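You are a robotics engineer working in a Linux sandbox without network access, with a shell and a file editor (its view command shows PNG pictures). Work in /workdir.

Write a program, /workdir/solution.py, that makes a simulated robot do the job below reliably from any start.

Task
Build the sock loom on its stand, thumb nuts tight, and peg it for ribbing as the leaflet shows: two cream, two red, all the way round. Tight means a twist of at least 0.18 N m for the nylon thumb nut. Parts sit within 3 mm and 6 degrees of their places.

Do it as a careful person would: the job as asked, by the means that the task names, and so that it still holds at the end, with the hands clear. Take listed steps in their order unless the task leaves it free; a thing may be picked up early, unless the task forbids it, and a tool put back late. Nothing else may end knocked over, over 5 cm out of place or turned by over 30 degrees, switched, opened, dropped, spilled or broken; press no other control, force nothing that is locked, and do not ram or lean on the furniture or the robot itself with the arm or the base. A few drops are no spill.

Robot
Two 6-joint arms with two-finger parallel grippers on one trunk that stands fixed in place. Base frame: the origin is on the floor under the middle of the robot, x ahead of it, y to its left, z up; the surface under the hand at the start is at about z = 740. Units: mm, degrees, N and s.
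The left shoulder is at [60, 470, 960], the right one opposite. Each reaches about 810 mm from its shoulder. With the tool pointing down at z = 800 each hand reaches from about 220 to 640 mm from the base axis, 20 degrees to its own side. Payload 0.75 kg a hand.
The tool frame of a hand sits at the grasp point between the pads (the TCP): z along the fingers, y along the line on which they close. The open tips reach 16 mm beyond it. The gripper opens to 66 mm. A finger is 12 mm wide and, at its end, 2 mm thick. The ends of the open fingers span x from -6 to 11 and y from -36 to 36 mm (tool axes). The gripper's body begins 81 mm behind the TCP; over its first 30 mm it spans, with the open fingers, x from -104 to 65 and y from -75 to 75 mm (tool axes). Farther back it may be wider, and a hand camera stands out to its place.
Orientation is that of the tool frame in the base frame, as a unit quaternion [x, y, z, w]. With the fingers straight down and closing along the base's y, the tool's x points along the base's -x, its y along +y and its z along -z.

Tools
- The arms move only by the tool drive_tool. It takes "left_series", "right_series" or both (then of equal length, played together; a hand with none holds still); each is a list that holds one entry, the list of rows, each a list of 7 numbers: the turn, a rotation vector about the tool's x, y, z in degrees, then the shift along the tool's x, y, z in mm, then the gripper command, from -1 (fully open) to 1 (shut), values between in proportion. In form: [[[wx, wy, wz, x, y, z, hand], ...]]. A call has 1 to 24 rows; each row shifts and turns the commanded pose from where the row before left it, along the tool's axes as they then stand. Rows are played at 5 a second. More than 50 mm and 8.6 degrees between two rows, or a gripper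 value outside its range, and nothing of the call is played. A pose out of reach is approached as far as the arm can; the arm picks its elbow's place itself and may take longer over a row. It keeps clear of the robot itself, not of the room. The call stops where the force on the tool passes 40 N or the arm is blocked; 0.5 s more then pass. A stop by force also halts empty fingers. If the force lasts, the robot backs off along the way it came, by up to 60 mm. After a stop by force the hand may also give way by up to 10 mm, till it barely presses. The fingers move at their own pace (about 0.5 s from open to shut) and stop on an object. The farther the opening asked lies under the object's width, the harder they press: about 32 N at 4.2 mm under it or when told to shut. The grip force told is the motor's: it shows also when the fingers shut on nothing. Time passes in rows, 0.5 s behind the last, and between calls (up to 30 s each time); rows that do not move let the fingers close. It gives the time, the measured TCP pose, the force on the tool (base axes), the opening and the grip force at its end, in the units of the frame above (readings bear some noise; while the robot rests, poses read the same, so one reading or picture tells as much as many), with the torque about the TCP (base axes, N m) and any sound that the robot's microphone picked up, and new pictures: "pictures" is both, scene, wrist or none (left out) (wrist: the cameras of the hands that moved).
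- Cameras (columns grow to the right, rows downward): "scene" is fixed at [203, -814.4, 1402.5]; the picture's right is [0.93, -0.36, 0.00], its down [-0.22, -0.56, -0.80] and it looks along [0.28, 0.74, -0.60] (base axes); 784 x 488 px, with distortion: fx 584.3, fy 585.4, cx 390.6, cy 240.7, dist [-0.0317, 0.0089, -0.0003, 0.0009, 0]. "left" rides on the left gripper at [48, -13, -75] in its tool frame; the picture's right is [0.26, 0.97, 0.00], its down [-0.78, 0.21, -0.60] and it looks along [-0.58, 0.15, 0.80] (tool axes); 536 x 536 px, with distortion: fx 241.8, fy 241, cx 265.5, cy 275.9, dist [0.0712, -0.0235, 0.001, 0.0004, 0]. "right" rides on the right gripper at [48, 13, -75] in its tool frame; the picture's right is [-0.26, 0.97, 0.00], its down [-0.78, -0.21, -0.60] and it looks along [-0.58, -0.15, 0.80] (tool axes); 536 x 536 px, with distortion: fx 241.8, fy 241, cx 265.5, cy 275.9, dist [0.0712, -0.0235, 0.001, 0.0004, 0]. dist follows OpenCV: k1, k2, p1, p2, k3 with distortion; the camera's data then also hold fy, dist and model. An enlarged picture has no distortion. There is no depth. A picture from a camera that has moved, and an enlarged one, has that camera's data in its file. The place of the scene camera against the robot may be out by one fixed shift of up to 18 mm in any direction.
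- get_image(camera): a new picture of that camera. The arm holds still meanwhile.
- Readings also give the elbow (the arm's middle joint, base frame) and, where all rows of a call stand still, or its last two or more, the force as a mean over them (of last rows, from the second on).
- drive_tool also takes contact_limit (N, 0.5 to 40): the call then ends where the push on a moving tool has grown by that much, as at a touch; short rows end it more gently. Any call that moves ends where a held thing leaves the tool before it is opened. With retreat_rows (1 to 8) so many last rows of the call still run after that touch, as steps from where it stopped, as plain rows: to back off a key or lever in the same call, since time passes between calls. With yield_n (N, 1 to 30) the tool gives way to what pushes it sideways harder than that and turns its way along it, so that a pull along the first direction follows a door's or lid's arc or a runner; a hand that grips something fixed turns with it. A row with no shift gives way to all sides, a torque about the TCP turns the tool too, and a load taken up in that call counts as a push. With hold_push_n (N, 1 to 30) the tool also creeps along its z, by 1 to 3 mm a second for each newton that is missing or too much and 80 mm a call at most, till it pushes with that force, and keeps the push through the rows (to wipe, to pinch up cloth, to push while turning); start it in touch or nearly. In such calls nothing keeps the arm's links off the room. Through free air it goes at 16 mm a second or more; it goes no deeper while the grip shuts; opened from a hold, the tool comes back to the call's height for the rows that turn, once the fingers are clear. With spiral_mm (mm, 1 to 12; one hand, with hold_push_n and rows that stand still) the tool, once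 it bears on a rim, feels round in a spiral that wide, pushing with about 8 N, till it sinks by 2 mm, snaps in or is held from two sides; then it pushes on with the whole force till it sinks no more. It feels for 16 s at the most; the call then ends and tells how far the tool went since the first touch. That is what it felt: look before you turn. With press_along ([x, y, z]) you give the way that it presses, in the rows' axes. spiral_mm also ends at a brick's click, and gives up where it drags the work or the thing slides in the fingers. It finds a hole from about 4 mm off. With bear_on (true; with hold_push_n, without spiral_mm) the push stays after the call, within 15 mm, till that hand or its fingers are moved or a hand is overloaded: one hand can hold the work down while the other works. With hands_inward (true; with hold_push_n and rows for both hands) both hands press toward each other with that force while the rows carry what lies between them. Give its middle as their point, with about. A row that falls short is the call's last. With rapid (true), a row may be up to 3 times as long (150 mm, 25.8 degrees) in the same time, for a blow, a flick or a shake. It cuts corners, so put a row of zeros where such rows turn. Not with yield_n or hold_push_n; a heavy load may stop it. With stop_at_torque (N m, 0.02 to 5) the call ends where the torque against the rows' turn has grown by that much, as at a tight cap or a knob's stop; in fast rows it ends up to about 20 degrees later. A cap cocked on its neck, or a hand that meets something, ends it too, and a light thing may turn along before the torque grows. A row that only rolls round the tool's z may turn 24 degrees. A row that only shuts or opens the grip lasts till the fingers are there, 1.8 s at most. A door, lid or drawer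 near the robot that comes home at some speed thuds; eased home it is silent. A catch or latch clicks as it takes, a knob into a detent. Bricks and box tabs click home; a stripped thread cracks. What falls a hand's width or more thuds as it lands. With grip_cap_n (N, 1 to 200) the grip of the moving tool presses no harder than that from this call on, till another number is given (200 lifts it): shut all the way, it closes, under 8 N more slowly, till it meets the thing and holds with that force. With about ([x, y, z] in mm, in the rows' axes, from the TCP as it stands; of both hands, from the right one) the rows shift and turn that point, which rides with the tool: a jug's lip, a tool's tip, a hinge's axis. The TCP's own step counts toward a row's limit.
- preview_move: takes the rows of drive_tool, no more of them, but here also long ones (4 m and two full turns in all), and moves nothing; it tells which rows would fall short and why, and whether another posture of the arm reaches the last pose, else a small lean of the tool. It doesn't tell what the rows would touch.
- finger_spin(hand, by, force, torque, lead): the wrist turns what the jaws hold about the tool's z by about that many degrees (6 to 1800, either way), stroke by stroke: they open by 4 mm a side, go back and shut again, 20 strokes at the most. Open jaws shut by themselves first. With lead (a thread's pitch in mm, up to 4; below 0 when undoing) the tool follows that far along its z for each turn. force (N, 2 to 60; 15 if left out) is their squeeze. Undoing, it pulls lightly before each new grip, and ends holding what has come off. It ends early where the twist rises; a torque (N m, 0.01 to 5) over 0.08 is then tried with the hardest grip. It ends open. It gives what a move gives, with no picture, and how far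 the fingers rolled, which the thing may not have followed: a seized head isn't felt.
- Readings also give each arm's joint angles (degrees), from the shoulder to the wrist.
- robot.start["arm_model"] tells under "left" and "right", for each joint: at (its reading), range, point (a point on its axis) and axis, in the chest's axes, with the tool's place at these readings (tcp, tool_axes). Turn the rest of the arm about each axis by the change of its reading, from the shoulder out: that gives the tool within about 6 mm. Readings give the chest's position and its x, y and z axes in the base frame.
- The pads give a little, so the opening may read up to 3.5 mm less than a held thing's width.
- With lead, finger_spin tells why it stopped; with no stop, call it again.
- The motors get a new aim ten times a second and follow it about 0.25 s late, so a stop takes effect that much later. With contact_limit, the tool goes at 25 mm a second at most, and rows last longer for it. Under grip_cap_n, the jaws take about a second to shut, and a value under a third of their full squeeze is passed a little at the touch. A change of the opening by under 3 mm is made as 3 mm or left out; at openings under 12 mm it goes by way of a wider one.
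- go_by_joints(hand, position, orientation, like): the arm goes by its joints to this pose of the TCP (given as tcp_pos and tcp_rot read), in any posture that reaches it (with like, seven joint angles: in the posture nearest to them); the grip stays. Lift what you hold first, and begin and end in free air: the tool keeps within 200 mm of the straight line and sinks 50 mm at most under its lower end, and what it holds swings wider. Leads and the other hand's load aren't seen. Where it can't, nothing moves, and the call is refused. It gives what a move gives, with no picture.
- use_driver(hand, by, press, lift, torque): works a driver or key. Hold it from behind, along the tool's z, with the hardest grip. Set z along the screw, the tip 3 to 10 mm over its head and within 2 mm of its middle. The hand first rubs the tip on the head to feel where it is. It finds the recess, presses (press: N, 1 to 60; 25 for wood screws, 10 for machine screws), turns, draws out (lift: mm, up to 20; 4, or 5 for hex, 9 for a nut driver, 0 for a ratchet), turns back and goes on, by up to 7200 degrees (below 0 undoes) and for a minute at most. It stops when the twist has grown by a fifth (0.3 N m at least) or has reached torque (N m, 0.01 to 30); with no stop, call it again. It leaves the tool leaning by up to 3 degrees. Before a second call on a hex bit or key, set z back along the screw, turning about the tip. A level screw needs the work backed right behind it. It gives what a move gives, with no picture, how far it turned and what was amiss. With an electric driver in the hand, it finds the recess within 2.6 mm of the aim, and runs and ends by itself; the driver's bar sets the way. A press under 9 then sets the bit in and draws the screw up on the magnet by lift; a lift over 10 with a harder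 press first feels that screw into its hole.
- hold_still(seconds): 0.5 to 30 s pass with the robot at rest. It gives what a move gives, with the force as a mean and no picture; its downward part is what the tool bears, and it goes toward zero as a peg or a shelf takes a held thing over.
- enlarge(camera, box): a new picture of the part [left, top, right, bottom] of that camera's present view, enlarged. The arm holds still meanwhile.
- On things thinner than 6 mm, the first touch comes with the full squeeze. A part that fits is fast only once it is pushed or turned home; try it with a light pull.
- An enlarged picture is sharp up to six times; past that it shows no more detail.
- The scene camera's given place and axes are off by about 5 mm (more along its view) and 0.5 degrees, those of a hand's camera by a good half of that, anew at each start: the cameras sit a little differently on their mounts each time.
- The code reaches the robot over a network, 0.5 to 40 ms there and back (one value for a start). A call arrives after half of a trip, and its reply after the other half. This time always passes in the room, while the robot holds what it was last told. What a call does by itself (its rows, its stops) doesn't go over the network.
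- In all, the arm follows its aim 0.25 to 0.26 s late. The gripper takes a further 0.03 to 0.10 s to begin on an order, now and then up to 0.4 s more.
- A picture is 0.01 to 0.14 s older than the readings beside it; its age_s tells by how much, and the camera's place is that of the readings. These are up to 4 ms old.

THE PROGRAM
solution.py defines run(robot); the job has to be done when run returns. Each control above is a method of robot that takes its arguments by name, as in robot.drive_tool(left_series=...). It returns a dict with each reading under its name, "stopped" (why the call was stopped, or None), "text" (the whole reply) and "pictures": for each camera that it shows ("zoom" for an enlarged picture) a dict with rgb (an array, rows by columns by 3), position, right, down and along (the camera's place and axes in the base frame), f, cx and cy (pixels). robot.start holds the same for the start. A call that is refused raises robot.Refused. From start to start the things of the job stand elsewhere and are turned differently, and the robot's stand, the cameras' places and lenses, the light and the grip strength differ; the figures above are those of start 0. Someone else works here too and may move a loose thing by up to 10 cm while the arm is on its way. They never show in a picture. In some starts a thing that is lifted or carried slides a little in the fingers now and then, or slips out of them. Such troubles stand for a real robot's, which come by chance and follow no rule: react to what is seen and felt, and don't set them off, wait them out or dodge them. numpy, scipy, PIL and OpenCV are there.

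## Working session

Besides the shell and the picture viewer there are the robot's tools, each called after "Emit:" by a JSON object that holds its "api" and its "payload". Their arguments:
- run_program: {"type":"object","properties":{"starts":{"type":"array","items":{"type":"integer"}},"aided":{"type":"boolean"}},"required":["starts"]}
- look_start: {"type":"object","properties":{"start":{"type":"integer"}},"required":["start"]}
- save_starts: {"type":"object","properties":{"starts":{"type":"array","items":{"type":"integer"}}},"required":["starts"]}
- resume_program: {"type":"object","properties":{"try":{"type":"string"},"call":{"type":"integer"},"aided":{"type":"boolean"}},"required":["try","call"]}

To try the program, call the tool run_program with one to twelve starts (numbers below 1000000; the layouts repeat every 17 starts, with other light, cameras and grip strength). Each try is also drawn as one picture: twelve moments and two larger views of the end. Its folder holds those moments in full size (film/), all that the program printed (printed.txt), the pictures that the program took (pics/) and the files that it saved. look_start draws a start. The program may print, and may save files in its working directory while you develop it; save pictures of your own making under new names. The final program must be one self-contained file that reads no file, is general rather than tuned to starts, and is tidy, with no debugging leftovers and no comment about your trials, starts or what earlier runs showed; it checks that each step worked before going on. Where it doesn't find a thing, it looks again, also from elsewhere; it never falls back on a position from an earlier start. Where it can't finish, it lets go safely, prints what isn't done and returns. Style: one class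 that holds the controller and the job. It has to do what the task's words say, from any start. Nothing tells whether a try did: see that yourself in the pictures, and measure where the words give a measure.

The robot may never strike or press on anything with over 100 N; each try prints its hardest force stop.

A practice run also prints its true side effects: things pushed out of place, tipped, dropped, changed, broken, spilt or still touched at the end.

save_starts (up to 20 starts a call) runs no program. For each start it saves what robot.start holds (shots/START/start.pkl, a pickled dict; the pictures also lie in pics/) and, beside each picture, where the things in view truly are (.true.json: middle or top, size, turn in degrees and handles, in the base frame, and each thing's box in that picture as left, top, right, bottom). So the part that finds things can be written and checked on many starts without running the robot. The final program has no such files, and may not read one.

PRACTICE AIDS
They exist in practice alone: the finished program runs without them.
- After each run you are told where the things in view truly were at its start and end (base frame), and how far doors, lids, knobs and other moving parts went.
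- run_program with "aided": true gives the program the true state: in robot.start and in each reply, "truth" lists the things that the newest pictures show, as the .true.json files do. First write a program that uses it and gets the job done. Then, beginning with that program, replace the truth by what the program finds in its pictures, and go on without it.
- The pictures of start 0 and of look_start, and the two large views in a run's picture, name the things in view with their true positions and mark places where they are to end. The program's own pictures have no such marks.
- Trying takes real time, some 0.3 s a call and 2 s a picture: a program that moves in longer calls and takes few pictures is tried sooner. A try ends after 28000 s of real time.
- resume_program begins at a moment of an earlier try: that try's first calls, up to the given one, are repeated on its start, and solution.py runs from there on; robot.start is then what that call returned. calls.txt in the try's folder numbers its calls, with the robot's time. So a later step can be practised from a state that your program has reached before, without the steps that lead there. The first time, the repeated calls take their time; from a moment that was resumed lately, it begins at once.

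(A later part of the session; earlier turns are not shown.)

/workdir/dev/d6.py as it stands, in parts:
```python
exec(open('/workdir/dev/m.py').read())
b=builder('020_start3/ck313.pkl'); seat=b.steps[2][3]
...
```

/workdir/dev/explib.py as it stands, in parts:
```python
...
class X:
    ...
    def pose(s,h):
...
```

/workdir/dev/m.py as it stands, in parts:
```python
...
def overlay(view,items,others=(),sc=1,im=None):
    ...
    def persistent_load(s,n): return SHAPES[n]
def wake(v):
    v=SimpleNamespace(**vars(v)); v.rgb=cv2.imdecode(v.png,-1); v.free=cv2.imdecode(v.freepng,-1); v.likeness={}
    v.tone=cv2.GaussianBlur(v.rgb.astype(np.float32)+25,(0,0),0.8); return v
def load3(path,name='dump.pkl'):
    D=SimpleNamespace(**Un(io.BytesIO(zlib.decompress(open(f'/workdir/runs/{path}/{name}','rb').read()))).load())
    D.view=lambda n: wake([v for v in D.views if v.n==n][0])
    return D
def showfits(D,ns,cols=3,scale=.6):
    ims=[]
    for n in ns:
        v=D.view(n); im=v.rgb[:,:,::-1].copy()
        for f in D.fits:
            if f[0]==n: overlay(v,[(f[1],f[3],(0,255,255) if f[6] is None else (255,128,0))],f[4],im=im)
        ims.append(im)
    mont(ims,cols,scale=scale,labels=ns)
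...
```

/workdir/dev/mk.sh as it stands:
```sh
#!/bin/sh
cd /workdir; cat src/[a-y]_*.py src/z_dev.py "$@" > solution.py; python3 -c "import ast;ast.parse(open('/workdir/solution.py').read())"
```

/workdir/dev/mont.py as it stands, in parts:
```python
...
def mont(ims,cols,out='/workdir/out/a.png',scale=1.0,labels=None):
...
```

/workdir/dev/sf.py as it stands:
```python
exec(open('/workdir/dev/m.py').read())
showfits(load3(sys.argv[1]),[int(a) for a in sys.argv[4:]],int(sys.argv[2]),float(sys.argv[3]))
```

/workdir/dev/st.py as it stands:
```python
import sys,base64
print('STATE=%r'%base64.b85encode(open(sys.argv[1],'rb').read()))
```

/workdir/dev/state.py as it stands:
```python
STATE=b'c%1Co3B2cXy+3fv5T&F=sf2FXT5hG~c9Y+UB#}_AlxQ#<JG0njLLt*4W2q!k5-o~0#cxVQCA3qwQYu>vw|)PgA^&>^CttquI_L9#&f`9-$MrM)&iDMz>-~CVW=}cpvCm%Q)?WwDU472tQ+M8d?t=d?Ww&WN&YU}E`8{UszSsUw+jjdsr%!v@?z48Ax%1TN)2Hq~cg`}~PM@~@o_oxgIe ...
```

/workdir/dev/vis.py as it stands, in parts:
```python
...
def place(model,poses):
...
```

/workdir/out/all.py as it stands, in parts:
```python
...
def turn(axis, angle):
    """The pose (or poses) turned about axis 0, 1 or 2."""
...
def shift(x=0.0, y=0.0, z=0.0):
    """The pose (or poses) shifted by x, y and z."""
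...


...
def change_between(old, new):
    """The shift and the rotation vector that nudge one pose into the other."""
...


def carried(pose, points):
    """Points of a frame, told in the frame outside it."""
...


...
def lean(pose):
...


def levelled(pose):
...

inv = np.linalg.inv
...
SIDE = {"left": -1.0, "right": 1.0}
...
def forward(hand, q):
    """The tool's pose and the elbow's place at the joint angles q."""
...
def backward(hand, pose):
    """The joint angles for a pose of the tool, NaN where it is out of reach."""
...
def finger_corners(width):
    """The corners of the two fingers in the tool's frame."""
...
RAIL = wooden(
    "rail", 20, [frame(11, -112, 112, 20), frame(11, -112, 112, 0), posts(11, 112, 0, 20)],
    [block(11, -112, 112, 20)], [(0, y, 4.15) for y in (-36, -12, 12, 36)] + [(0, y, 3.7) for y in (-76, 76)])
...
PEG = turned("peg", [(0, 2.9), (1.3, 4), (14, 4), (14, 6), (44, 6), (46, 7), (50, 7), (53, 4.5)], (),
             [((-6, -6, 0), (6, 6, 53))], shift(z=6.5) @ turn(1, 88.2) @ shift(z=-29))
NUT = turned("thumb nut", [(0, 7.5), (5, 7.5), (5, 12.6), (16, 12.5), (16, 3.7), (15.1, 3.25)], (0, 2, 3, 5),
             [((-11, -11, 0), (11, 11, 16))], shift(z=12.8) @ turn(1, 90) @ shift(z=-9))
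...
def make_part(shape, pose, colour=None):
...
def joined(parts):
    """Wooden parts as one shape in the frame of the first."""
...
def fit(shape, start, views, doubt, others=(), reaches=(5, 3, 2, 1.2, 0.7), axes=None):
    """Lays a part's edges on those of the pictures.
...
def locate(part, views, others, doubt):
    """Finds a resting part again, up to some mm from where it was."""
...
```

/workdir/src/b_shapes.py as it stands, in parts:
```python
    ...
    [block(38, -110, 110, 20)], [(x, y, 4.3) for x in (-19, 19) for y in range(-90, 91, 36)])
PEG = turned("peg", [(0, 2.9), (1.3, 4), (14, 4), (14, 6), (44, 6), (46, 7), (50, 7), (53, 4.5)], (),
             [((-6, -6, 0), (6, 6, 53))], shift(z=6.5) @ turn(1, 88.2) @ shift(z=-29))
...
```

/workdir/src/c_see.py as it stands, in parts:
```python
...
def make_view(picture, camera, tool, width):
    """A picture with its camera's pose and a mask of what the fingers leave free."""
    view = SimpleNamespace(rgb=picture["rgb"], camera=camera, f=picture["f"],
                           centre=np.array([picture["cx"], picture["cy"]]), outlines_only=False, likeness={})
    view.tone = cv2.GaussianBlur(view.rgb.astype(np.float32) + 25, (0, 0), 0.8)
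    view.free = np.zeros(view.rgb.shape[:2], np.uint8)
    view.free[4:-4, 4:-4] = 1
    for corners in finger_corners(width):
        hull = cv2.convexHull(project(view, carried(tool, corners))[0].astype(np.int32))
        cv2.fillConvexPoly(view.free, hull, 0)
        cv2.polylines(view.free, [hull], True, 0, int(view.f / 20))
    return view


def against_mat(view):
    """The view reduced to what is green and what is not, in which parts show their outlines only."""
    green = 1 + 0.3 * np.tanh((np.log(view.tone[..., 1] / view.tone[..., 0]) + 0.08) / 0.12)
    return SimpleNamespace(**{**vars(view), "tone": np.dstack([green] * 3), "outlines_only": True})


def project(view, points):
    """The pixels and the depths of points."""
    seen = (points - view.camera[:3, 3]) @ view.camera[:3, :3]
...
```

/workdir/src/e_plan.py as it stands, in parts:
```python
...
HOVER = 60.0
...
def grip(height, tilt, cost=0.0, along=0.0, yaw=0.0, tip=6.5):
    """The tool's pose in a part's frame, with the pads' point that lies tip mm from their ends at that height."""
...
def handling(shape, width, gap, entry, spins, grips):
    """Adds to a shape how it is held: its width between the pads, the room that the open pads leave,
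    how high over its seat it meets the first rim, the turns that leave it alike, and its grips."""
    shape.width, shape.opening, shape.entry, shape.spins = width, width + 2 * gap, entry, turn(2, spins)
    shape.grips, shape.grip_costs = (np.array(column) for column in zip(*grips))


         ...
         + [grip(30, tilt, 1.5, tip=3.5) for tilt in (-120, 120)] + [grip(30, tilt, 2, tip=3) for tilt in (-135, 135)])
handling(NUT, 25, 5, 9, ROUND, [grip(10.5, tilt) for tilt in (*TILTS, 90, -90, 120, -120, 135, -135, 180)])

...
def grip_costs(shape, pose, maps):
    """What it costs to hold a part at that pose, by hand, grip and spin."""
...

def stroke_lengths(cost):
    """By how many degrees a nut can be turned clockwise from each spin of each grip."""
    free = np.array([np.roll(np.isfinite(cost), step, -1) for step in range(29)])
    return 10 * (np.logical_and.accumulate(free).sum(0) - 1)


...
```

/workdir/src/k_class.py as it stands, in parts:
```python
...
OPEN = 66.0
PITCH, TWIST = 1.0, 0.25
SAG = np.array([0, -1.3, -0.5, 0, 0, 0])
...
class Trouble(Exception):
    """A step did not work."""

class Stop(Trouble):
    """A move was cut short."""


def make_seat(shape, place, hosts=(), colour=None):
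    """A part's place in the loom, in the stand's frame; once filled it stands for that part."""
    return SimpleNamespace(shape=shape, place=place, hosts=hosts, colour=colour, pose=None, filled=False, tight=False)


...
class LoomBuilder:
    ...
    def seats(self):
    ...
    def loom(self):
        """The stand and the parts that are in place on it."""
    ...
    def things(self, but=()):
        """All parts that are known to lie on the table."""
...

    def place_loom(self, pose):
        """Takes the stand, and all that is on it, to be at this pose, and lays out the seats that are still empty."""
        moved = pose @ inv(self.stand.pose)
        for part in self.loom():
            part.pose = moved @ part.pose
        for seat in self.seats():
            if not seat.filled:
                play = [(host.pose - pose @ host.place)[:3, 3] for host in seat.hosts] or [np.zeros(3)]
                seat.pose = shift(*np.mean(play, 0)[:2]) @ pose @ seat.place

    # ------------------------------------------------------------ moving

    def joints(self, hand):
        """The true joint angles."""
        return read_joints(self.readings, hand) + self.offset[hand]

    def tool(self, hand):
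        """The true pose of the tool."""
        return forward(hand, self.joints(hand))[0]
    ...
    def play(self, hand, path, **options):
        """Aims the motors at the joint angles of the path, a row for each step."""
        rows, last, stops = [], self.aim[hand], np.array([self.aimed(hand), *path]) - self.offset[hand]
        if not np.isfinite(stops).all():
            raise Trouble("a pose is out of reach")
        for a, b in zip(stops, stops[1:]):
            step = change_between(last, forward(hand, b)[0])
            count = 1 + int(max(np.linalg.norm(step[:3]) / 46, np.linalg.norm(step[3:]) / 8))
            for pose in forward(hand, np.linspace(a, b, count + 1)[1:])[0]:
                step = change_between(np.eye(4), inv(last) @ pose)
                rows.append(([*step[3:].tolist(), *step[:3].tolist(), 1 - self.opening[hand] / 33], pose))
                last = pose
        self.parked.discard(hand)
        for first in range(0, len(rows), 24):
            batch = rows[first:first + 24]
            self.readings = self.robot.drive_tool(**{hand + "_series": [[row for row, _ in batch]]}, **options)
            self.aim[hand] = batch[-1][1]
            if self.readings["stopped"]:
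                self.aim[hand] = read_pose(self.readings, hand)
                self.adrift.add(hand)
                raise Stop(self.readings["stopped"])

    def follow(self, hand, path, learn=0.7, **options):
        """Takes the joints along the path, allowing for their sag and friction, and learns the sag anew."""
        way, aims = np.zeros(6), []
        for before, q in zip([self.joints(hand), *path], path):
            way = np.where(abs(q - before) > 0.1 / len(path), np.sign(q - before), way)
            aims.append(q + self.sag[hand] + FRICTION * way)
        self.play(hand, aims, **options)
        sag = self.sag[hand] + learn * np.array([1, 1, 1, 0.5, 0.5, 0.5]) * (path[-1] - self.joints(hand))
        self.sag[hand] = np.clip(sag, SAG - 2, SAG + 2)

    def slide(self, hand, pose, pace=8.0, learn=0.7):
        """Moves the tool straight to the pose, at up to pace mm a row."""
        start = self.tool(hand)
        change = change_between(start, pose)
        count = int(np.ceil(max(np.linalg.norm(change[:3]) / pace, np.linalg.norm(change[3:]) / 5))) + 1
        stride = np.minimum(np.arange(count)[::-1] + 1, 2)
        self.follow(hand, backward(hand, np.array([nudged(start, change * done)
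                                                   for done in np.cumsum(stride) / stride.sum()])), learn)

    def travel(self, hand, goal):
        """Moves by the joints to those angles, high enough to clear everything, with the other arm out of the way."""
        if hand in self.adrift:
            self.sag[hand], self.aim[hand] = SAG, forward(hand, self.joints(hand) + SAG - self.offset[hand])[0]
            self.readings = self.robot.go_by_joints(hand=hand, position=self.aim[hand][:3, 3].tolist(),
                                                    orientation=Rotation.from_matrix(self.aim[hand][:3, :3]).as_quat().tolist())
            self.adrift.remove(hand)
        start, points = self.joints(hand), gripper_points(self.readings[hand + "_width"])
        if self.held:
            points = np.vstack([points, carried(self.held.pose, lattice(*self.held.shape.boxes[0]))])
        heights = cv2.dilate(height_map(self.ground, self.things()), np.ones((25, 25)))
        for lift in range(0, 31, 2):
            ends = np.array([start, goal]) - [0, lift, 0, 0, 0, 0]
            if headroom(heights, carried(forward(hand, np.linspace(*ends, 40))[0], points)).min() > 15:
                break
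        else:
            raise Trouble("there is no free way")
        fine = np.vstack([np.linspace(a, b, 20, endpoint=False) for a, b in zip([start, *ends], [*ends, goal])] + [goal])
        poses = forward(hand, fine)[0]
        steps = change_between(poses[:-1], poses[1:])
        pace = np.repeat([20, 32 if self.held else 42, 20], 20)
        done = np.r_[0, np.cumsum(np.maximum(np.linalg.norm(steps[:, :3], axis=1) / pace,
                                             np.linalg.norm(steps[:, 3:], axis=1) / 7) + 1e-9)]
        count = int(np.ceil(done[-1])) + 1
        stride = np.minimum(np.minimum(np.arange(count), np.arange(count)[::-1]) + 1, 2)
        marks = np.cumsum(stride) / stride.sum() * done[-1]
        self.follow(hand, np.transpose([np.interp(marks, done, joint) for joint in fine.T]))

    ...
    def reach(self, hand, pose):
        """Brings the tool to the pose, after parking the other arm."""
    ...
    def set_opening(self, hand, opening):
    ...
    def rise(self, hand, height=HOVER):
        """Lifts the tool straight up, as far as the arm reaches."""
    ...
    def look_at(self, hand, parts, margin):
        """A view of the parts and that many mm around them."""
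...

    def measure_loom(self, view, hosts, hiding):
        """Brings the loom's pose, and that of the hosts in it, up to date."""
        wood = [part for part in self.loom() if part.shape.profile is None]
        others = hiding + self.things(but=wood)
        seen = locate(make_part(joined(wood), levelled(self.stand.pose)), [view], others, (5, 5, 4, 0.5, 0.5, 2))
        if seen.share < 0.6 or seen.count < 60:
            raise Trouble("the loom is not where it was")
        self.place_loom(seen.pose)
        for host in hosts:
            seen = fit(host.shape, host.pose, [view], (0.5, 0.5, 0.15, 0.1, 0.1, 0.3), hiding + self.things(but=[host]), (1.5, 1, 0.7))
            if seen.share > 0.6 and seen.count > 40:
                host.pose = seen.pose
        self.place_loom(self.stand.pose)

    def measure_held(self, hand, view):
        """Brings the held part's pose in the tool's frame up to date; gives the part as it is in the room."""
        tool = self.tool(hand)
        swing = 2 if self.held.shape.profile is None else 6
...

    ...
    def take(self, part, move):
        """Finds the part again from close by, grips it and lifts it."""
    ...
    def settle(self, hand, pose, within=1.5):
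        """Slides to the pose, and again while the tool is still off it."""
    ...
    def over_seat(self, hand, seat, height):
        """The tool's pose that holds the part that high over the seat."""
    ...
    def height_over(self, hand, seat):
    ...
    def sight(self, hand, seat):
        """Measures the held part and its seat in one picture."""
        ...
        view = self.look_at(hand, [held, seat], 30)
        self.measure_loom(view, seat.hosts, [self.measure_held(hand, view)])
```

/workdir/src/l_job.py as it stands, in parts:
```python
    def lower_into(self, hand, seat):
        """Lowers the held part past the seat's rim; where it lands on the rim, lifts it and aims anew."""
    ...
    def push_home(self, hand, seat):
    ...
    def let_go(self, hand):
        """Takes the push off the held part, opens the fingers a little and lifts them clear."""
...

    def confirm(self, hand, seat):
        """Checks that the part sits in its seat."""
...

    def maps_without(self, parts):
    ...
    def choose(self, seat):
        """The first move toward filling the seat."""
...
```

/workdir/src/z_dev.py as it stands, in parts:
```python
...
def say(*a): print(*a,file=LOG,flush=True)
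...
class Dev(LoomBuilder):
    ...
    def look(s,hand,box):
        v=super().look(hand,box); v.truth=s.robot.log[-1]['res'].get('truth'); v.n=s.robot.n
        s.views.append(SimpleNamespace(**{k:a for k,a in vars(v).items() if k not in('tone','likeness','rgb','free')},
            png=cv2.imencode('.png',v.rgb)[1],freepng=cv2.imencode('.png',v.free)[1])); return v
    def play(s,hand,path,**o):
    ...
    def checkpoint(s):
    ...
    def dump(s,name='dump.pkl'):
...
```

```bash
cd /workdir; python3 - <<'E'
s=open('src/e_plan.py').read()
s=s.replace("grip(10.5, tilt)","grip(11.5, tilt)")
open('src/e_plan.py','w').write(s)

s=open('src/k_class.py').read()
s=s.replace("colour=colour, pose=None, filled=False, tight=False)","colour=colour, pose=None, play=np.zeros(2),\n                           filled=False, tight=False)")
i=s.index('    def place_loom'); j=s.index('    # ------------------------------------------------------------ moving')
s=s[:i]+'''    def place_loom(self, pose):
        """Takes the stand to be at this pose, and lays out the seats on it, each off by the play of its hosts."""
        self.stand.pose = pose
        for seat in self.seats():
            if seat.hosts and not (seat.filled and seat.shape is RAIL):
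                seat.play = np.mean([host.play for host in seat.hosts], 0)
            seat.pose = pose @ shift(*seat.play) @ seat.place

'''+s[j:]
i=s.index('    def measure_loom'); j=s.index('    def measure_held')
s=s[:i]+'''    def measure_loom(self, view, seat, hiding):
        """Brings the loom's pose and the play of the seat's hosts up to date, so that the seat is just where it shows."""
        wood = [part for part in self.loom() if part.shape.profile is None]
        seen = locate(make_part(joined(wood), self.stand.pose), [view], hiding + self.things(but=wood), (5, 5, 4, 0.5, 0.5, 2))
        if seen.share < 0.6 or seen.count < 60:
            raise Trouble("the loom is not where it was")
        self.place_loom(seen.pose)
        for host in seat.hosts:
            own = fit(host.shape, host.pose, [view], (0.7, 0.7, 0.1, 0.1, 0.1, 0.3), hiding + self.things(but=[host]), (1.5, 1, 0.7))
            if own.share > 0.6 and own.count > 40:
                host.play = np.clip((inv(seen.pose) @ own.pose - host.place)[:2, 3], -2, 2)
        pivot = shift(*seat.place[:3, 3])
        self.place_loom(levelled(seen.pose @ pivot) @ inv(pivot))

'''+s[j:]
s=s.replace("self.measure_loom(view, seat.hosts, [","self.measure_loom(view, seat, [")
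s=s.replace('''class Stop(Trouble):
    """A move was cut short."""


''','').replace('''raise Stop(self.readings["stopped"])''','''raise Trouble(self.readings["stopped"])''')
s=s.replace("PITCH, TWIST = 1.0, 0.25","PITCH, SNUG, TIGHT = 1.0, 0.25, 0.42")
s=s.replace("learn=0.7, **options):","learn=0.7):").replace("self.play(hand, aims, **options)","self.play(hand, aims)")
s=s.replace('''        start, points = self.joints(hand), gripper''','''        if not np.isfinite(goal).all():
            raise Trouble("a pose is out of reach")
        start, points = self.joints(hand), gripper''')
open('src/k_class.py','w').write(s)

s=open('src/l_job.py').read()
i=s.index('    def stroke'); j=s.index('    def confirm')
s=s[:i]+'''    def swing(self, hand, nut, hold, start, end, learn=0.0):
        """Turns the tool clockwise about the nut, from one angle to the other; gives the twist that it then feels."""
        angles = np.linspace(start, end, 2 + int(abs(end - start) / 7.5))[1:]
        self.follow(hand, backward(hand, nut.pose @ turn(2, -angles) @ hold), learn)
        return self.readings[hand + "_torque"][2]

    def tighten(self, seat):
        """Runs a nut down its stud, stroke by stroke and in ever smaller steps, till it holds against the twist."""
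        nut = make_part(NUT, shift(z=NUT.entry - 2) @ seat.pose)
        cost = grip_costs(NUT, seat.pose, self.maps_without([seat]))
        lengths = stroke_lengths(cost)
        best = np.unravel_index((lengths - 6 * np.minimum(cost, 99)).argmax(), cost.shape)
        hand, hold, length = list(SIDE)[best[0]], NUT.spins[best[2]] @ NUT.grips[best[1]], lengths[best]
        say('TIGHTEN', hand, best, length)
        if length < 30:
            raise Trouble("there is no room to turn a nut")
        self.opening[hand] = NUT.opening
        self.reach(hand, shift(z=HOVER) @ seat.pose @ hold)
        self.slide(hand, shift(z=20) @ nut.pose @ hold)
        turned, seen_at, twists = 0, -360, [0, 0]
        while not seat.tight:
            if turned > 9 * 360:
                raise Trouble("a nut does not get tight")
            if turned - seen_at > 250:
                seen = locate(nut, [self.look_at(hand, [nut], 10)], self.things(but=[seat]), (3, 3, 3, 0.3, 0.3, 0))
                if seen.share < 0.6:
                    raise Trouble("a nut is not on its stud")
                nut.pose, seen_at = shift(*(seen.pose - nut.pose)[:3, 3]) @ nut.pose, turned
            self.settle(hand, nut.pose @ hold)
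            self.set_opening(hand, 0)
            angle = 0; n0=len(twists)
            while angle < length and not seat.tight:
                step = min(6 if max(twists[-2:]) > SNUG else 22, length - angle)
                nut.pose = shift(z=-PITCH * step / 360) @ nut.pose
                twists.append(self.swing(hand, nut, hold, angle, angle + step))
                angle, turned = angle + step, turned + step
                seat.tight = twists[-1] > TIGHT and twists[-2] > SNUG
            say(self.robot.n, 'stroke', turned, 'z', round(nut.pose[2, 3] - seat.pose[2, 3], 1), np.int32(np.array(twists[n0:])*100), self.readings[hand + '_width'])
            self.set_opening(hand, NUT.opening)
            if not seat.tight:
                self.swing(hand, nut, hold, angle, 0, learn=0.5)
        self.rise(hand)
        return hand

'''+s[j:]
s=s.replace("self.measure_loom(view, seat.hosts, [","self.measure_loom(view, seat, [")
open('src/l_job.py','w').write(s)
E
cat > dev/x5.py <<'E'
def bring(b,seat):
    m=b.choose(seat); part=m.part; h=m.hand
    say('MOVE',part.shape.name,part.pose[:3,3],'->',m.seat.pose[:3,3],h,round(m.cost,1),'grip',m.take[:3,3],'tilt',round(180-lean(m.take)))
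    b.take(part,m); b.reach(h,b.over_seat(h,seat,HOVER)); b.sight(h,seat); return h
def run(robot):
    b=Dev(robot,STATE); sl=Dev.slide; Dev.slide=LoomBuilder.slide; Dev.rests=lambda s,x:[]
    for s in b.seats(): s.play=np.zeros(2)
    b.place_loom(levelled(b.stand.pose))
    try:
        gc=globals()['grip_costs']
        seat=b.steps[2][3]
        h=bring(b,seat); b.lower_into(h,seat); say('height',b.height_over(h,seat),change_between(seat.pose,b.tool(h)@b.held.pose))
        b.swing(h,make_part(NUT,shift(z=4)@seat.pose),inv(b.held.pose),0,60); say('height',b.height_over(h,seat)); b.let_go(h)
        seat.filled=True
        globals()['grip_costs']=lambda *a: gc(*a)+np.array([0,np.inf])[:,None,None]+np.where(np.arange(11)==2,0,np.inf)[:,None]
        h=b.tighten(seat); globals()['grip_costs']=gc
        r=b.confirm(h,seat); b.checkpoint(); Dev.slide=sl
        for seat in b.steps[3][1::-1]+b.steps[3][4:5]:
            h=bring(b,seat); b.checkpoint(); b.lower_into(h,seat); b.push_home(h,seat); say('height',b.height_over(h,seat)); b.let_go(h)
            r=b.confirm(h,seat); seat.filled=True; b.checkpoint()
    except Exception: say(traceback.format_exc())
    finally: b.dump()
E
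python3 dev/st.py runs/020_start3/ck313.pkl > dev/state.py; dev/mk.sh dev/state.py dev/x5.py
```

```text
(no output)
```

Emit:
{"api": "resume_program", "payload": {"try": "020_start3", "call": 313}}

```text
start 3: the program ran to its end; ended at 890 s after 302 calls; force stops 0; side effects: lm peg5 is still touched; picture: runs/021_start3/film.png
truly, at the start (base frame, mm): loom cross bar middle [345.0, 227.0, 768.0], turned -130.0 degrees; loom cross bar middle [595.0, 258.0, 768.0], turned -178.0 degrees; loom rail middle [491.0, -257.0, 759.0], turned 88.0 degrees; loom rail middle [575.0, -255.0, 759.0], turned -90.0 degrees; knit peg middle [472.0, -417.0, 775.0], turned 164.0 degrees; knit peg middle [528.0, -273.0, 775.0], turned 1.0 degrees; purl peg middle [390.0, -438.0, 766.0], turned 152.0 degrees; purl peg middle [524.0, -400.0, 775.0], turned -163.0 degrees; knit peg middle [529.0, -367.0, 775.0], turned -110.0 degrees; knit peg middle [382.0, -136.0, 775.0], turned 101.0 degrees; purl peg middle [434.0, -345.0, 781.0], turned -77.0 degrees; purl peg middle [634.0, -251.0, 766.0], turned -94.0 degrees; knit peg middle [368.0, -213.0, 775.0], turned -69.0 degrees; knit peg middle [635.0, -296.0, 766.0], turned -36.0 degrees; purl peg middle [367.0, -330.0, 775.0], turned -29.0 degrees; purl peg middle [608.0, -147.0, 775.0], turned 125.0 degrees
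truly, at the end (base frame, mm): loom cross bar middle [434.0, 94.0, 786.0], turned 88.0 degrees; loom cross bar middle [430.0, -46.0, 786.0], turned -92.0 degrees; loom rail middle [468.0, 23.0, 787.0], turned -92.0 degrees; loom rail middle [397.0, 26.0, 787.0], turned 88.0 degrees; knit peg middle [472.0, -417.0, 775.0], turned 164.0 degrees; knit peg middle [468.0, 34.0, 809.0], turned 54.0 degrees; purl peg middle [390.0, -438.0, 766.0], turned 152.0 degrees; purl peg middle [524.0, -400.0, 775.0], turned -163.0 degrees; knit peg middle [529.0, -367.0, 775.0], turned -110.0 degrees; knit peg middle [440.0, -36.0, 864.0], turned 99.0 degrees; purl peg middle [434.0, -345.0, 781.0], turned -77.0 degrees; purl peg middle [634.0, -251.0, 766.0], turned -94.0 degrees; knit peg middle [368.0, -213.0, 775.0], turned -69.0 degrees; knit peg middle [468.0, 58.0, 809.0], turned -8.0 degrees; purl peg middle [367.0, -330.0, 775.0], turned -29.0 degrees; purl peg middle [608.0, -147.0, 775.0], turned 125.0 degrees
```

```bash
cd /workdir; grep -v 'fit thumb' runs/021_start3/log.txt | cut -c1-130 | tail -120
```

```text
MOVE thumb nut [393.26 366.47 750.55] -> [396.39 -55.87 798.03] left 10.4 grip [ 0.99 -0.36 21.1 ] tilt 15
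    fit held thumb nut v325 0.98/61 [-0.69  0.78  1.24  0.4   0.39 -0.11]
    fit loom v325 0.74/448 [ 1.14 -0.2  -1.71 -0.12 -0.28 -0.14]
    fit held thumb nut v327 0.98/61 [-0.05  0.09  0.01 -0.18 -0.25  0.05]
    fit loom v327 0.70/275 [ 0.36  0.49  0.98  0.18 -0.31  0.17]
height 9.700199193272624 [ 3.1  -1.65  9.7  -0.67 -0.59  0.31]
height 6.5924180219838036
TIGHTEN left (np.int64(0), np.int64(2), np.int64(0)) 110
347 stroke 110 z 6.5 [11 11  1 12 10] 23.2
356 stroke 220 z 6.2 [13 14  6  8 12] 24.6
365 stroke 330 z 5.9 [12 17  7 11 12] 23.5
375 stroke 440 z 5.2 [10  9 10 10  8] 24.6
384 stroke 550 z 4.9 [11 12  7  8 10] 23.7
393 stroke 660 z 4.6 [13 10  9  9 10] 24.5
403 stroke 770 z 4.6 [16 12  7  8 10] 24.1
414 stroke 880 z 4.3 [ 9 12  4 10 12] 23.9
425 stroke 990 z 4.0 [12 11 13  9 12] 24.6
437 stroke 1100 z 3.6 [ 8  9 14  8 13] 23.2
446 stroke 1210 z 3.3 [11 11  5 12 12] 24.8
455 stroke 1320 z 2.9 [14 10  4 11 12] 23.1
467 stroke 1430 z 2.7 [15 11  8 11  8] 24.8
476 stroke 1540 z 2.4 [15  8  5  9 16] 23.4
486 stroke 1650 z 2.0 [13  9  7 11 12] 24.6
496 stroke 1760 z 1.4 [13 13  6 10 10] 23.9
505 stroke 1870 z 1.1 [13 12  5  6 14] 24.4
514 stroke 1980 z 0.8 [11 10  8 13 10] 24.4
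524 stroke 2090 z 0.7 [10 10  5  8  8] 23.2
536 stroke 2200 z 0.4 [12 18 28 30 24  6 43 50] 23.1
    fit loom v540 0.81/310 [-0.76  2.84  0.93  0.17 -0.32 -1.97]
CHECKPOINT 540
MOVE peg [ 633.58 -295.89  740.6 ] -> [469.36  57.97 783.34] right 10.5 grip [-1.38 -0.5  50.54] tilt 30
    fit peg v543 0.86/71 [ 0.58 -0.05 -0.66  0.41 -0.44 -0.  ]
544 slide t=799 z=828.2 F [1. 2. 3.] w 22.1 [-0.2 -1.  -2.3  0.1  0.5 -0.1]
545 slide t=800 z=813.3 F [1. 0. 3.] w 22.1 [-0.  -1.1  0.8 -0.1  0.  -0. ]
546 slide t=802 z=789.2 F [-2.  0.  4.] w 22.1 [-0.4 -1.2 -1.3 -0.   0.5 -0.2]
547 slide t=802 z=788.5 F [10.  2. -5.] w 22.1 [-0.8 -0.3 -2.   0.1  0.3 -0.1]
548 slide t=803 z=789.0 F [ 6.  1. -6.] w 22.1 [-0.5 -1.6 -1.5 -0.2  0.2 -0.1]
550 slide t=806 z=850.8 F [ 1. -0. -5.] w 11.2 [-0.3 -0.5 -0.6 -0.  -0.  -0.1]
    fit held peg v552 0.83/35 [-1.72 -0.01 -1.69  0.19 -2.43 -0.1 ]
    fit loom v552 0.72/394 [-0.71  1.44 -1.05  0.03 -0.7  -0.2 ]
CHECKPOINT 552
553 slide t=813 z=854.3 F [-4. -4.  3.] w 11.1 [-0.1  0.6  1.3  0.3 -0.1  0.1]
    fit held peg v554 0.74/32 [-0.63 -0.23  3.01 -0.25  0.52  0.17]
    fit loom v554 0.82/419 [ 0.17  0.03 -0.34  0.41  0.09  0.36]
555 slide t=816 z=845.7 F [12. 16. -3.] w 11.1 [ 0.  -0.7 -5.5 -0.4  0.1 -0. ]
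556 slide t=817 z=847.7 F [ 1.  2. -4.] w 11.1 [-1.5 -0.9 -3.5 -0.5  0.5 -0.1]
557 slide t=818 z=851.3 F [12. 15. -2.] w 11.1 [ 0.2  0.6  0.1 -0.  -0.1  0. ]
558 slide t=819 z=845.0 F [-1. -0.  2.] w 11.1 [-0.4  1.4  3.8  0.4 -0.1  0. ]
559 slide t=820 z=854.4 F [ 1.  2. -5.] w 11.1 [-0.1  0.7 -0.8  0.1  0.2 -0. ]
560 slide t=821 z=849.6 F [ 8. 11. -1.] w 11.1 [-0.3 -0.8 -1.6 -0.1  0.1  0. ]
561 slide t=822 z=850.3 F [ 2.  3. -1.] w 11.1 [-0.  -0.2 -1.   0.1 -0.   0. ]
562 slide t=824 z=847.3 F [-1. -0.  3.] w 11.1 [ 0.5  0.6  6.1  0.4 -0.3  0.1]
563 slide t=825 z=856.9 F [ 2.  2. -5.] w 11.1 [ 0.4  0.2  1.7  0.1 -0.1  0. ]
    fit held peg v564 0.82/36 [-0.39 -0.33  2.03 -0.1   0.64  0.05]
    fit loom v564 0.84/436 [ 0.3   0.43 -0.4   0.24 -0.25 -0.12]
565 slide t=827 z=854.3 F [13. 16. -3.] w 11.1 [ 1.4 -0.1  1.6  0.1  0.   0.1]
566 slide t=828 z=851.5 F [ 5.  5. -2.] w 11.1 [ 0.1 -0.3 -1.2 -0.1 -0.1 -0. ]
567 slide t=829 z=854.1 F [-5. -5. -3.] w 11.1 [-0.3  0.1  1.4 -0.1  0.  -0.1]
568 slide t=830 z=846.7 F [1. 2. 3.] w 11.1 [ 0.1  0.7  4.   0.3 -0.3  0. ]
569 slide t=831 z=856.7 F [ 1.  1. -4.] w 11.1 [ 0.1 -0.   0.  -0.  -0.2 -0. ]
570 slide t=832 z=855.3 F [-5. -6.  1.] w 11.1 [-0.4  0.2  2.5  0.1 -0.1 -0.1]
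571 slide t=833 z=854.3 F [-10. -12.   1.] w 11.1 [-0.   0.6  1.6  0.   0.1 -0.1]
572 slide t=834 z=850.9 F [11. 15. -3.] w 11.1 [ 0.  -0.6 -1.9 -0.2 -0.1 -0. ]
573 slide t=836 z=845.8 F [0. 1. 3.] w 11.1 [-0.5  1.2  3.1  0.3 -0.  -0. ]
574 slide t=837 z=855.2 F [ 1.  2. -6.] w 11.1 [-0.2  0.5 -1.5  0.1  0.1 -0.1]
    fit held peg v575 0.83/35 [ 0.51  0.31 -2.03 -0.18  0.46  0.08]
    fit loom v575 0.85/432 [ 0.18  0.27 -0.32  0.41 -0.23  0.09]
576 slide t=839 z=853.8 F [2. 2. 2.] w 11.1 [ 1.1 -0.   2.5  0.1 -0.3 -0. ]
577 slide t=840 z=852.9 F [0. 0. 4.] w 11.1 [ 0.4  0.   1.7  0.1 -0.1 -0.1]
578 slide t=841 z=850.3 F [ -7. -10.   2.] w 11.1 [-0.2 -0.8 -1.  -0.2  0.2 -0.1]
579 slide t=842 z=844.0 F [-6. -6.  3.] w 11.1 [-0.1 -0.2  2.8  0.2 -0.2  0. ]
580 slide t=844 z=832.6 F [ 0. -0.  4.] w 11.1 [ 0.4  0.6  3.4  0.3 -0.1  0.1]
height -0.6133381863437535
583 slide t=848 z=890.4 F [ 1.  3. -5.] w 22.0 [-0.9  0.3 -3.6 -0.   0.3  0.1]
    fit loom v585 0.80/357 [ 0.27  0.4  -0.89  0.68 -0.12  0.17]
    fit peg v585 0.85/56 [-1.14 -0.76  1.7   0.06 -0.02  0.  ]
CHECKPOINT 585
MOVE peg [ 526.64 -272.83  750.21] -> [467.93  34.58 782.2 ] right 11.0 grip [-1.38 -0.5  50.54] tilt 30
    fit peg v587 0.99/79 [ 0.45 -0.    0.01  0.43 -0.95 -0.  ]
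588 slide t=855 z=841.8 F [ 1. -2.  3.] w 21.8 [ 0.3  0.8  1.  -0.1  0.2  0.4]
589 slide t=856 z=823.0 F [ 1. -1.  3.] w 21.8 [-1.1 -0.6  0.2 -0.2  0.1  0.1]
590 slide t=858 z=800.5 F [ 1. -1.  3.] w 21.8 [-0.2 -0.3 -0.3  0.1 -0.1 -0.1]
592 slide t=860 z=860.5 F [-0.  0. -5.] w 11.8 [-0.3 -0.2  0.1  0.2 -0.2 -0.3]
    fit held peg v594 0.86/37 [-0.3  -0.7   0.18  0.62 -0.83 -0.35]
    fit loom v594 0.83/491 [-0.27  0.31 -0.19  0.33 -0.13 -0.13]
CHECKPOINT 594
595 slide t=867 z=855.3 F [1. 2. 3.] w 11.8 [ 1.1  0.   0.5  0.4 -0.2 -0.1]
    fit held peg v596 0.91/40 [ 0.01  0.03 -1.01  0.38 -1.16 -0.2 ]
    fit loom v596 0.78/369 [ 0.1   0.21  0.35  0.36 -0.37 -0.08]
597 slide t=869 z=850.4 F [ -9. -12.   0.] w 11.8 [ 1.3 -1.1 -0.1  0.1 -0.2 -0.1]
598 slide t=870 z=851.0 F [-10. -12.   1.] w 11.8 [ 1.3  0.3  0.5  0.2 -0.1 -0.2]
599 slide t=871 z=850.8 F [ 2.  2. -0.] w 11.8 [ 0.9  0.2  0.3  0.2 -0.  -0.1]
600 slide t=872 z=838.2 F [ -8. -10.   3.] w 11.5 [-0.9 -0.6 -2.3 -0.4  0.4  0. ]
601 slide t=873 z=833.5 F [-7. -7.  7.] w 11.3 [-0.1  0.7  5.  -0.   0.1  0.2]
height 1.017144553919593
604 slide t=877 z=890.7 F [ 1.  1. -5.] w 22.3 [ 0.  -0.1 -4.  -0.4  0.3  0. ]
    fit loom v606 0.75/343 [-0.21 -0.14 -0.41  0.08 -0.25  0.17]
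    fit peg v606 0.86/50 [ 1.22  1.82  0.94  2.81 -2.    0.  ]
CHECKPOINT 606
MOVE peg [ 381.35 -136.02  748.85] -> [440.97 -33.66 781.57] right 8.7 grip [ 0.68  0.81 50.6 ] tilt 15
    fit peg v608 0.89/76 [-0.01  0.21  1.37  0.23 -0.13 -0.  ]
609 slide t=883 z=840.8 F [0. 3. 3.] w 22.4 [ 0.1  0.  -0.1  0.2  0.  -0.2]
610 slide t=884 z=824.2 F [2. 1. 3.] w 22.4 [ 1.1  0.1  1.4 -0.  -0.1 -0. ]
611 slide t=886 z=800.2 F [1. 1. 3.] w 22.4 [ 0.3  0.5 -0.6  0.   0.1 -0. ]
613 slide t=889 z=859.8 F [ 0. -1. -4.] w 11.2 [ 0.1 -1.  -0.2 -0.2  0.  -0. ]
    fit held peg v615 0.53/20 [ 0.42  0.   -2.2   0.03 -0.1  -0.05]
Traceback (most recent call last):
  File "solution.py", line 1272, in run
    h=bring(b,seat); b.checkpoint(); b.lower_into(h,seat); b.push_home(h,seat); say('height',b.height_over(h,seat)); b.let_go(h)
  File "solution.py", line 1257, in bring
    b.take(part,m); b.reach(h,b.over_seat(h,seat,HOVER)); b.sight(h,seat); return h
                                                          ~~~~~~~^^^^^^^^
  File "solution.py", line 1092, in sight
    self.measure_loom(view, seat, [self.measure_held(hand, view)])
                                   ~~~~~~~~~~~~~~~~~^^^^^^^^^^^^
  File "solution.py", line 1043, in measure_held
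    raise Trouble(f"the {self.held.shape.name} is not as it should be in the fingers")
<run_path>.Trouble: the peg is not as it should be in the fingers
```

```bash
cd /workdir; python3 dev/sf.py 021_start3 3 .9 554 564 585 596 608 615
```

```text
(no output)
```

View /workdir/out/a.png

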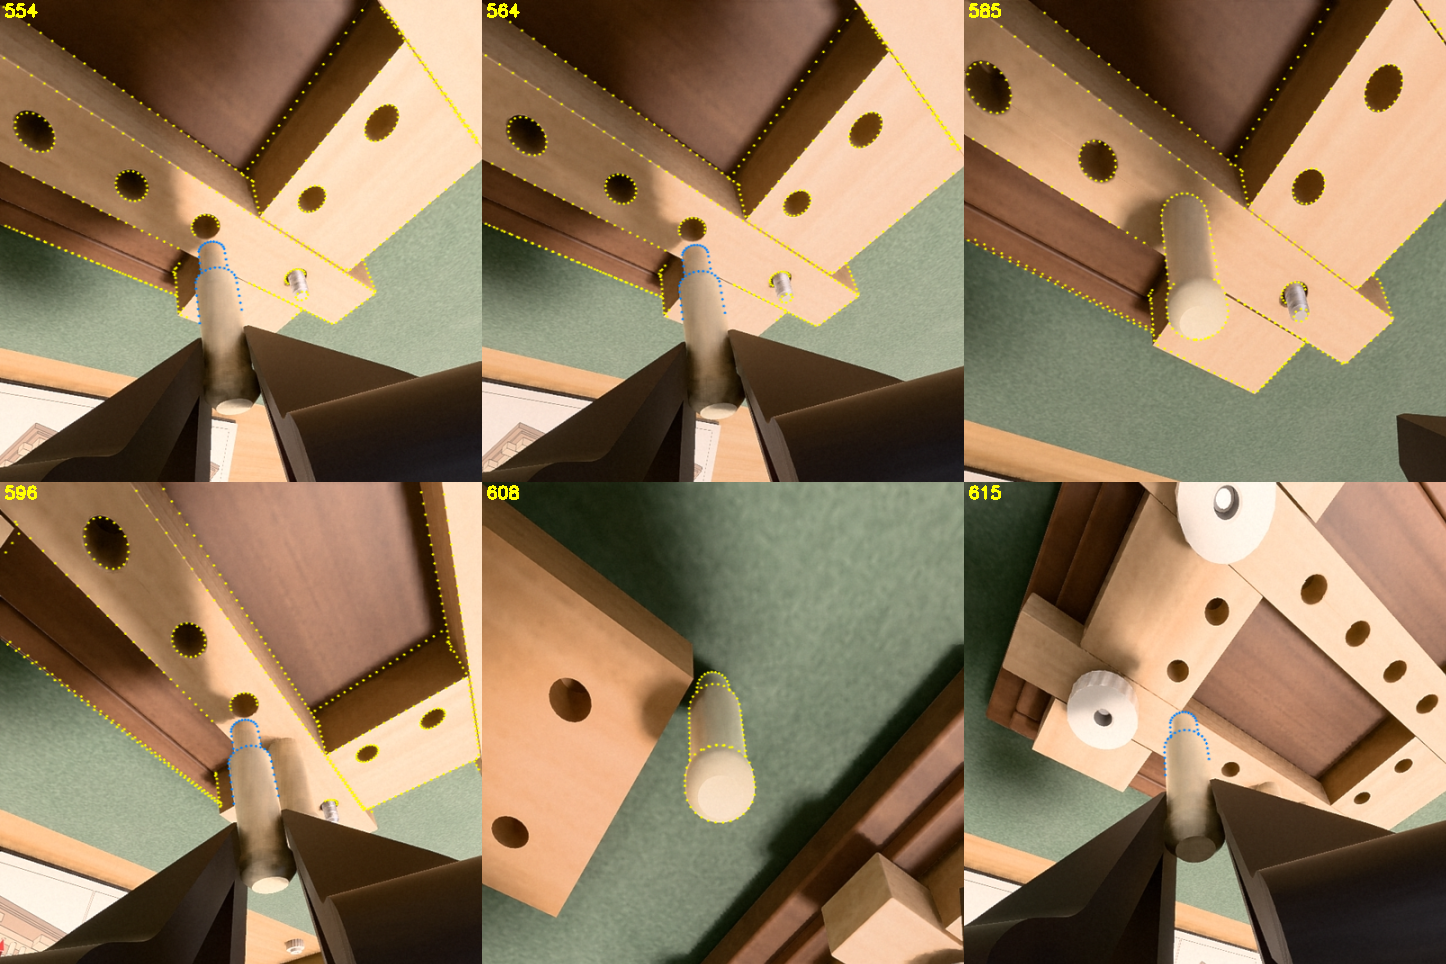

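```bash
cd /workdir; python3 - <<'E'
s=open('src/c_see.py').read()
i=s.index('    view.free = np.zeros'); j=s.index('def against_mat')
s=s[:i]+'''    view.free = np.zeros(view.rgb.shape[:2], np.uint8)
    view.free[4:-4, 4:-4] = 1
    near_first = 1 if (inv(tool) @ camera)[1, 3] > 0 else -1
    near, far = (cv2.convexHull(project(view, carried(tool, corners))[0].astype(np.int32))
                 for corners in finger_corners(width)[::near_first])
    view.between = cv2.fillConvexPoly(view.free.copy(), near, 0)
    for hull in (near, far):
        cv2.fillConvexPoly(view.free, hull, 0)
        cv2.polylines(view.free, [hull], True, 0, int(view.f / 20))
    return view


def altered(view, **changes):
    return SimpleNamespace(**{**vars(view), **changes})


'''+s[j:]
s=s.replace('''SimpleNamespace(**{**vars(view), "tone": np.dstack([green] * 3), "outlines_only": True})''','''altered(view, tone=np.dstack([green] * 3), outlines_only=True)''')
open('src/c_see.py','w').write(s)
s=open('src/z_dev.py').read()
s=s.replace("not in('tone','likeness','rgb','free')}","not in('tone','likeness','rgb','free','between')},tool=s.tool(hand),width=s.readings[hand+'_width']").replace(",freepng=cv2.imencode('.png',v.free)[1]","")
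open('src/z_dev.py','w').write(s)
s=open('dev/m.py').read()
i=s.index('def wake'); j=s.index('def load3')
s=s[:i]+'''def wake(v,D=None):
    if not hasattr(v,'tool'):
        v.tool=forward(v.hand,v.motors+D.offset[v.hand])[0]; v.width=[l for l in D.log if l['n']==v.n][0]['res'][v.hand+'_width']
    w=make_view(dict(rgb=cv2.imdecode(v.png,-1),f=v.f,cx=v.centre[0],cy=v.centre[1]),v.camera,v.tool,v.width)
    return SimpleNamespace(**(vars(v)|vars(w)))
'''+s[j:]
s=s.replace("wake([v for v in D.views if v.n==n][0])","wake([v for v in D.views if v.n==n][0],D)")
s=s.replace("if f[0]==n: overlay(v,","if f[0]==n: overlay(v if f[6] is None else altered(v,free=v.between),")
open('dev/m.py','w').write(s)
E
cat > dev/d7.py <<'E'
exec(open('/workdir/dev/m.py').read())
D=load3('021_start3'); ims=[]
for f in D.fits:
    if f[6] is not None and f[1] is PEG:
        v=D.view(f[0]); w=altered(v,free=v.between)
        if f[0] in (552,594,615): start=inv(v.tool)@f[2]
        r=fit(PEG,v.tool@start,[w],(3,.7,3,1.5,6,1.5),(),(4,2.5,1.5,1,.7),v.tool[:3,:3])
        P=inv(v.tool)@r.pose; R=np.kron(np.eye(2),v.tool[:3,:3])
        print(f[0],round(r.share,2),r.count,change_between(start,P),np.sqrt(np.diag(inv(R.T@r.information@R+1e-3*np.eye(6)))), 'old',change_between(start,inv(v.tool)@f[3])[:3])
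        c=project(v,carried(r.pose,[(0,0,26)]))[0][0].astype(int); im=overlay(w,[(PEG,r.pose,(255,128,0))],sc=2)
        ims.append(im[max(0,2*c[1]-230):2*c[1]+270,2*c[0]-110:2*c[0]+110])
mont(ims,7)
E
python3 dev/d7.py
```

```text
Traceback (most recent call last):
  File "/workdir/dev/d7.py", line 5, in <module>
    v=D.view(f[0]); w=altered(v,free=v.between)
  File "<string>", line 52, in <lambda>
  File "<string>", line 47, in wake
KeyError: 'right_width'
```

View /workdir/out/a.png

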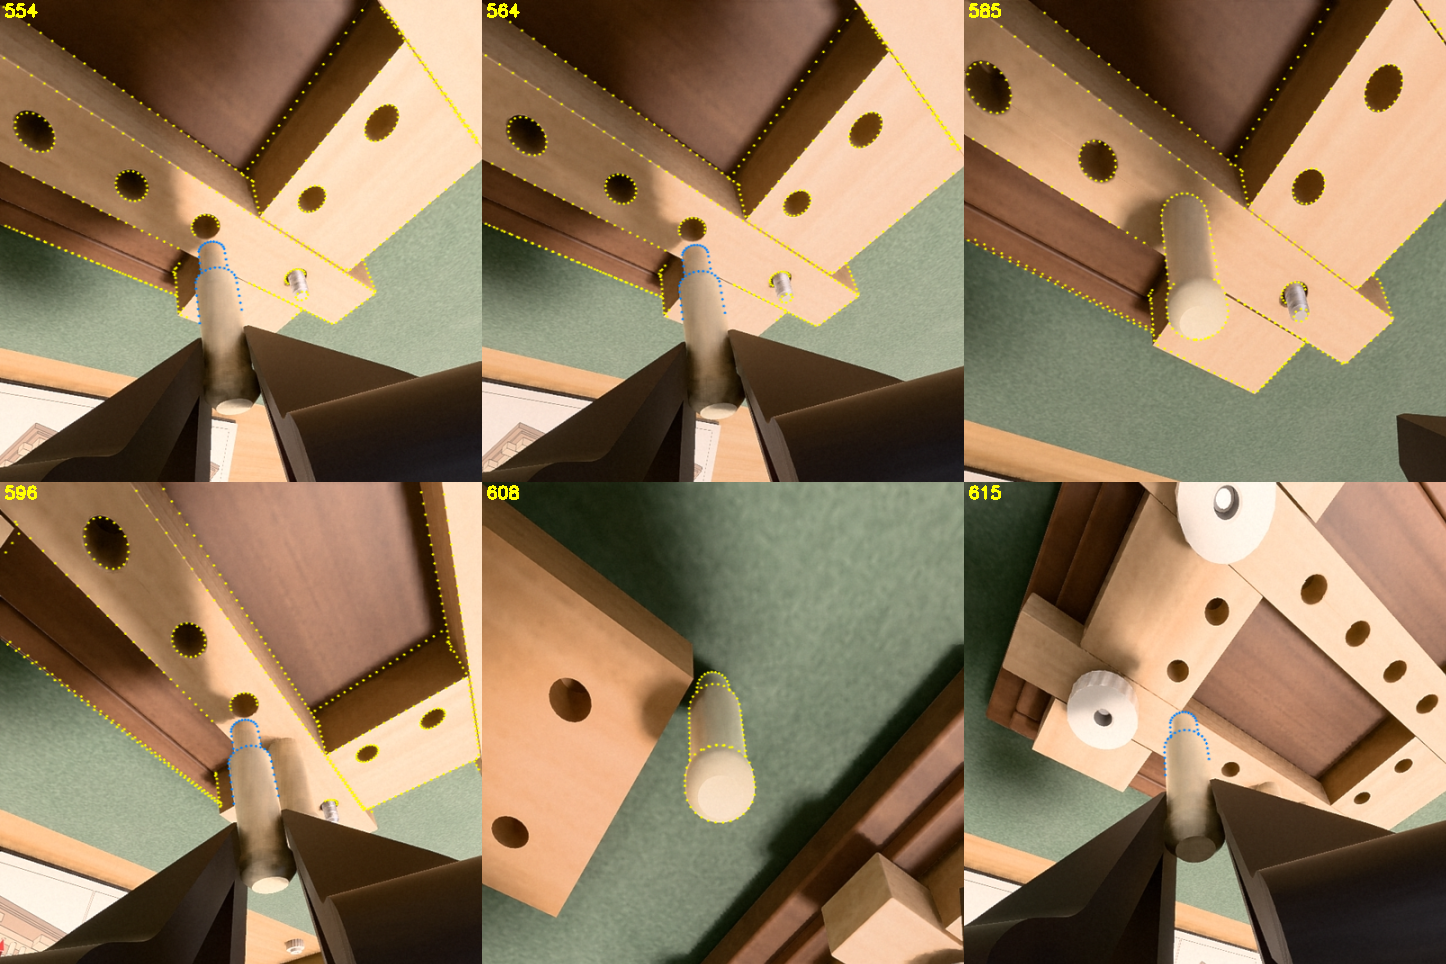

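```bash
cd /workdir; sed -i "s/if l\['n'\]==v.n\]\[0\]/if l['n']==v.n-1][0]/" dev/m.py; sed -i 's/(50, 7), (53, 4.5)\], (),/(50, 7), (53, 4.5)], (7,),/' src/b_shapes.py; python3 dev/d7.py
```

```text
552 0.87 54 [-1.61 -0.04 -2.04  0.34 -1.91 -0.18] [ 0.13  0.09  0.65 14.89  0.79 27.9 ] old [-1.72 -0.01 -1.69]
554 0.69 45 [-1.03 -0.1   0.47 -0.48  2.69  0.31] [ 0.18  0.15  0.82 17.13  1.09 26.58] old [-2.35 -0.24  1.32]
564 0.71 46 [-1.08 -0.23  1.12 -0.56  3.52  0.37] [ 0.17  0.15  0.81 17.58  1.08 26.28] old [-2.74 -0.57  3.35]
575 0.73 45 [-1.96 -0.18 -0.16  0.16 -1.29 -0.09] [ 0.2   0.16  1.11 15.28  0.99 27.69] old [-2.23 -0.27  1.32]
594 0.93 62 [-0.05 -0.64 -1.09  0.95 -0.8  -0.53] [ 0.12  0.1   0.67 15.45  0.97 27.58] old [-0.3  -0.7   0.18]
596 0.99 66 [-0.1  -0.65 -1.34  1.06 -1.26 -0.58] [ 0.11  0.09  0.58 15.19  0.95 27.73] old [-0.28 -0.68 -0.83]
615 0.66 46 [-0.14 -0.26  0.12  0.15 -0.22 -0.04] [ 0.33  0.19  1.47  8.07  0.84 30.58] old [ 0.42  0.   -2.2 ]
```

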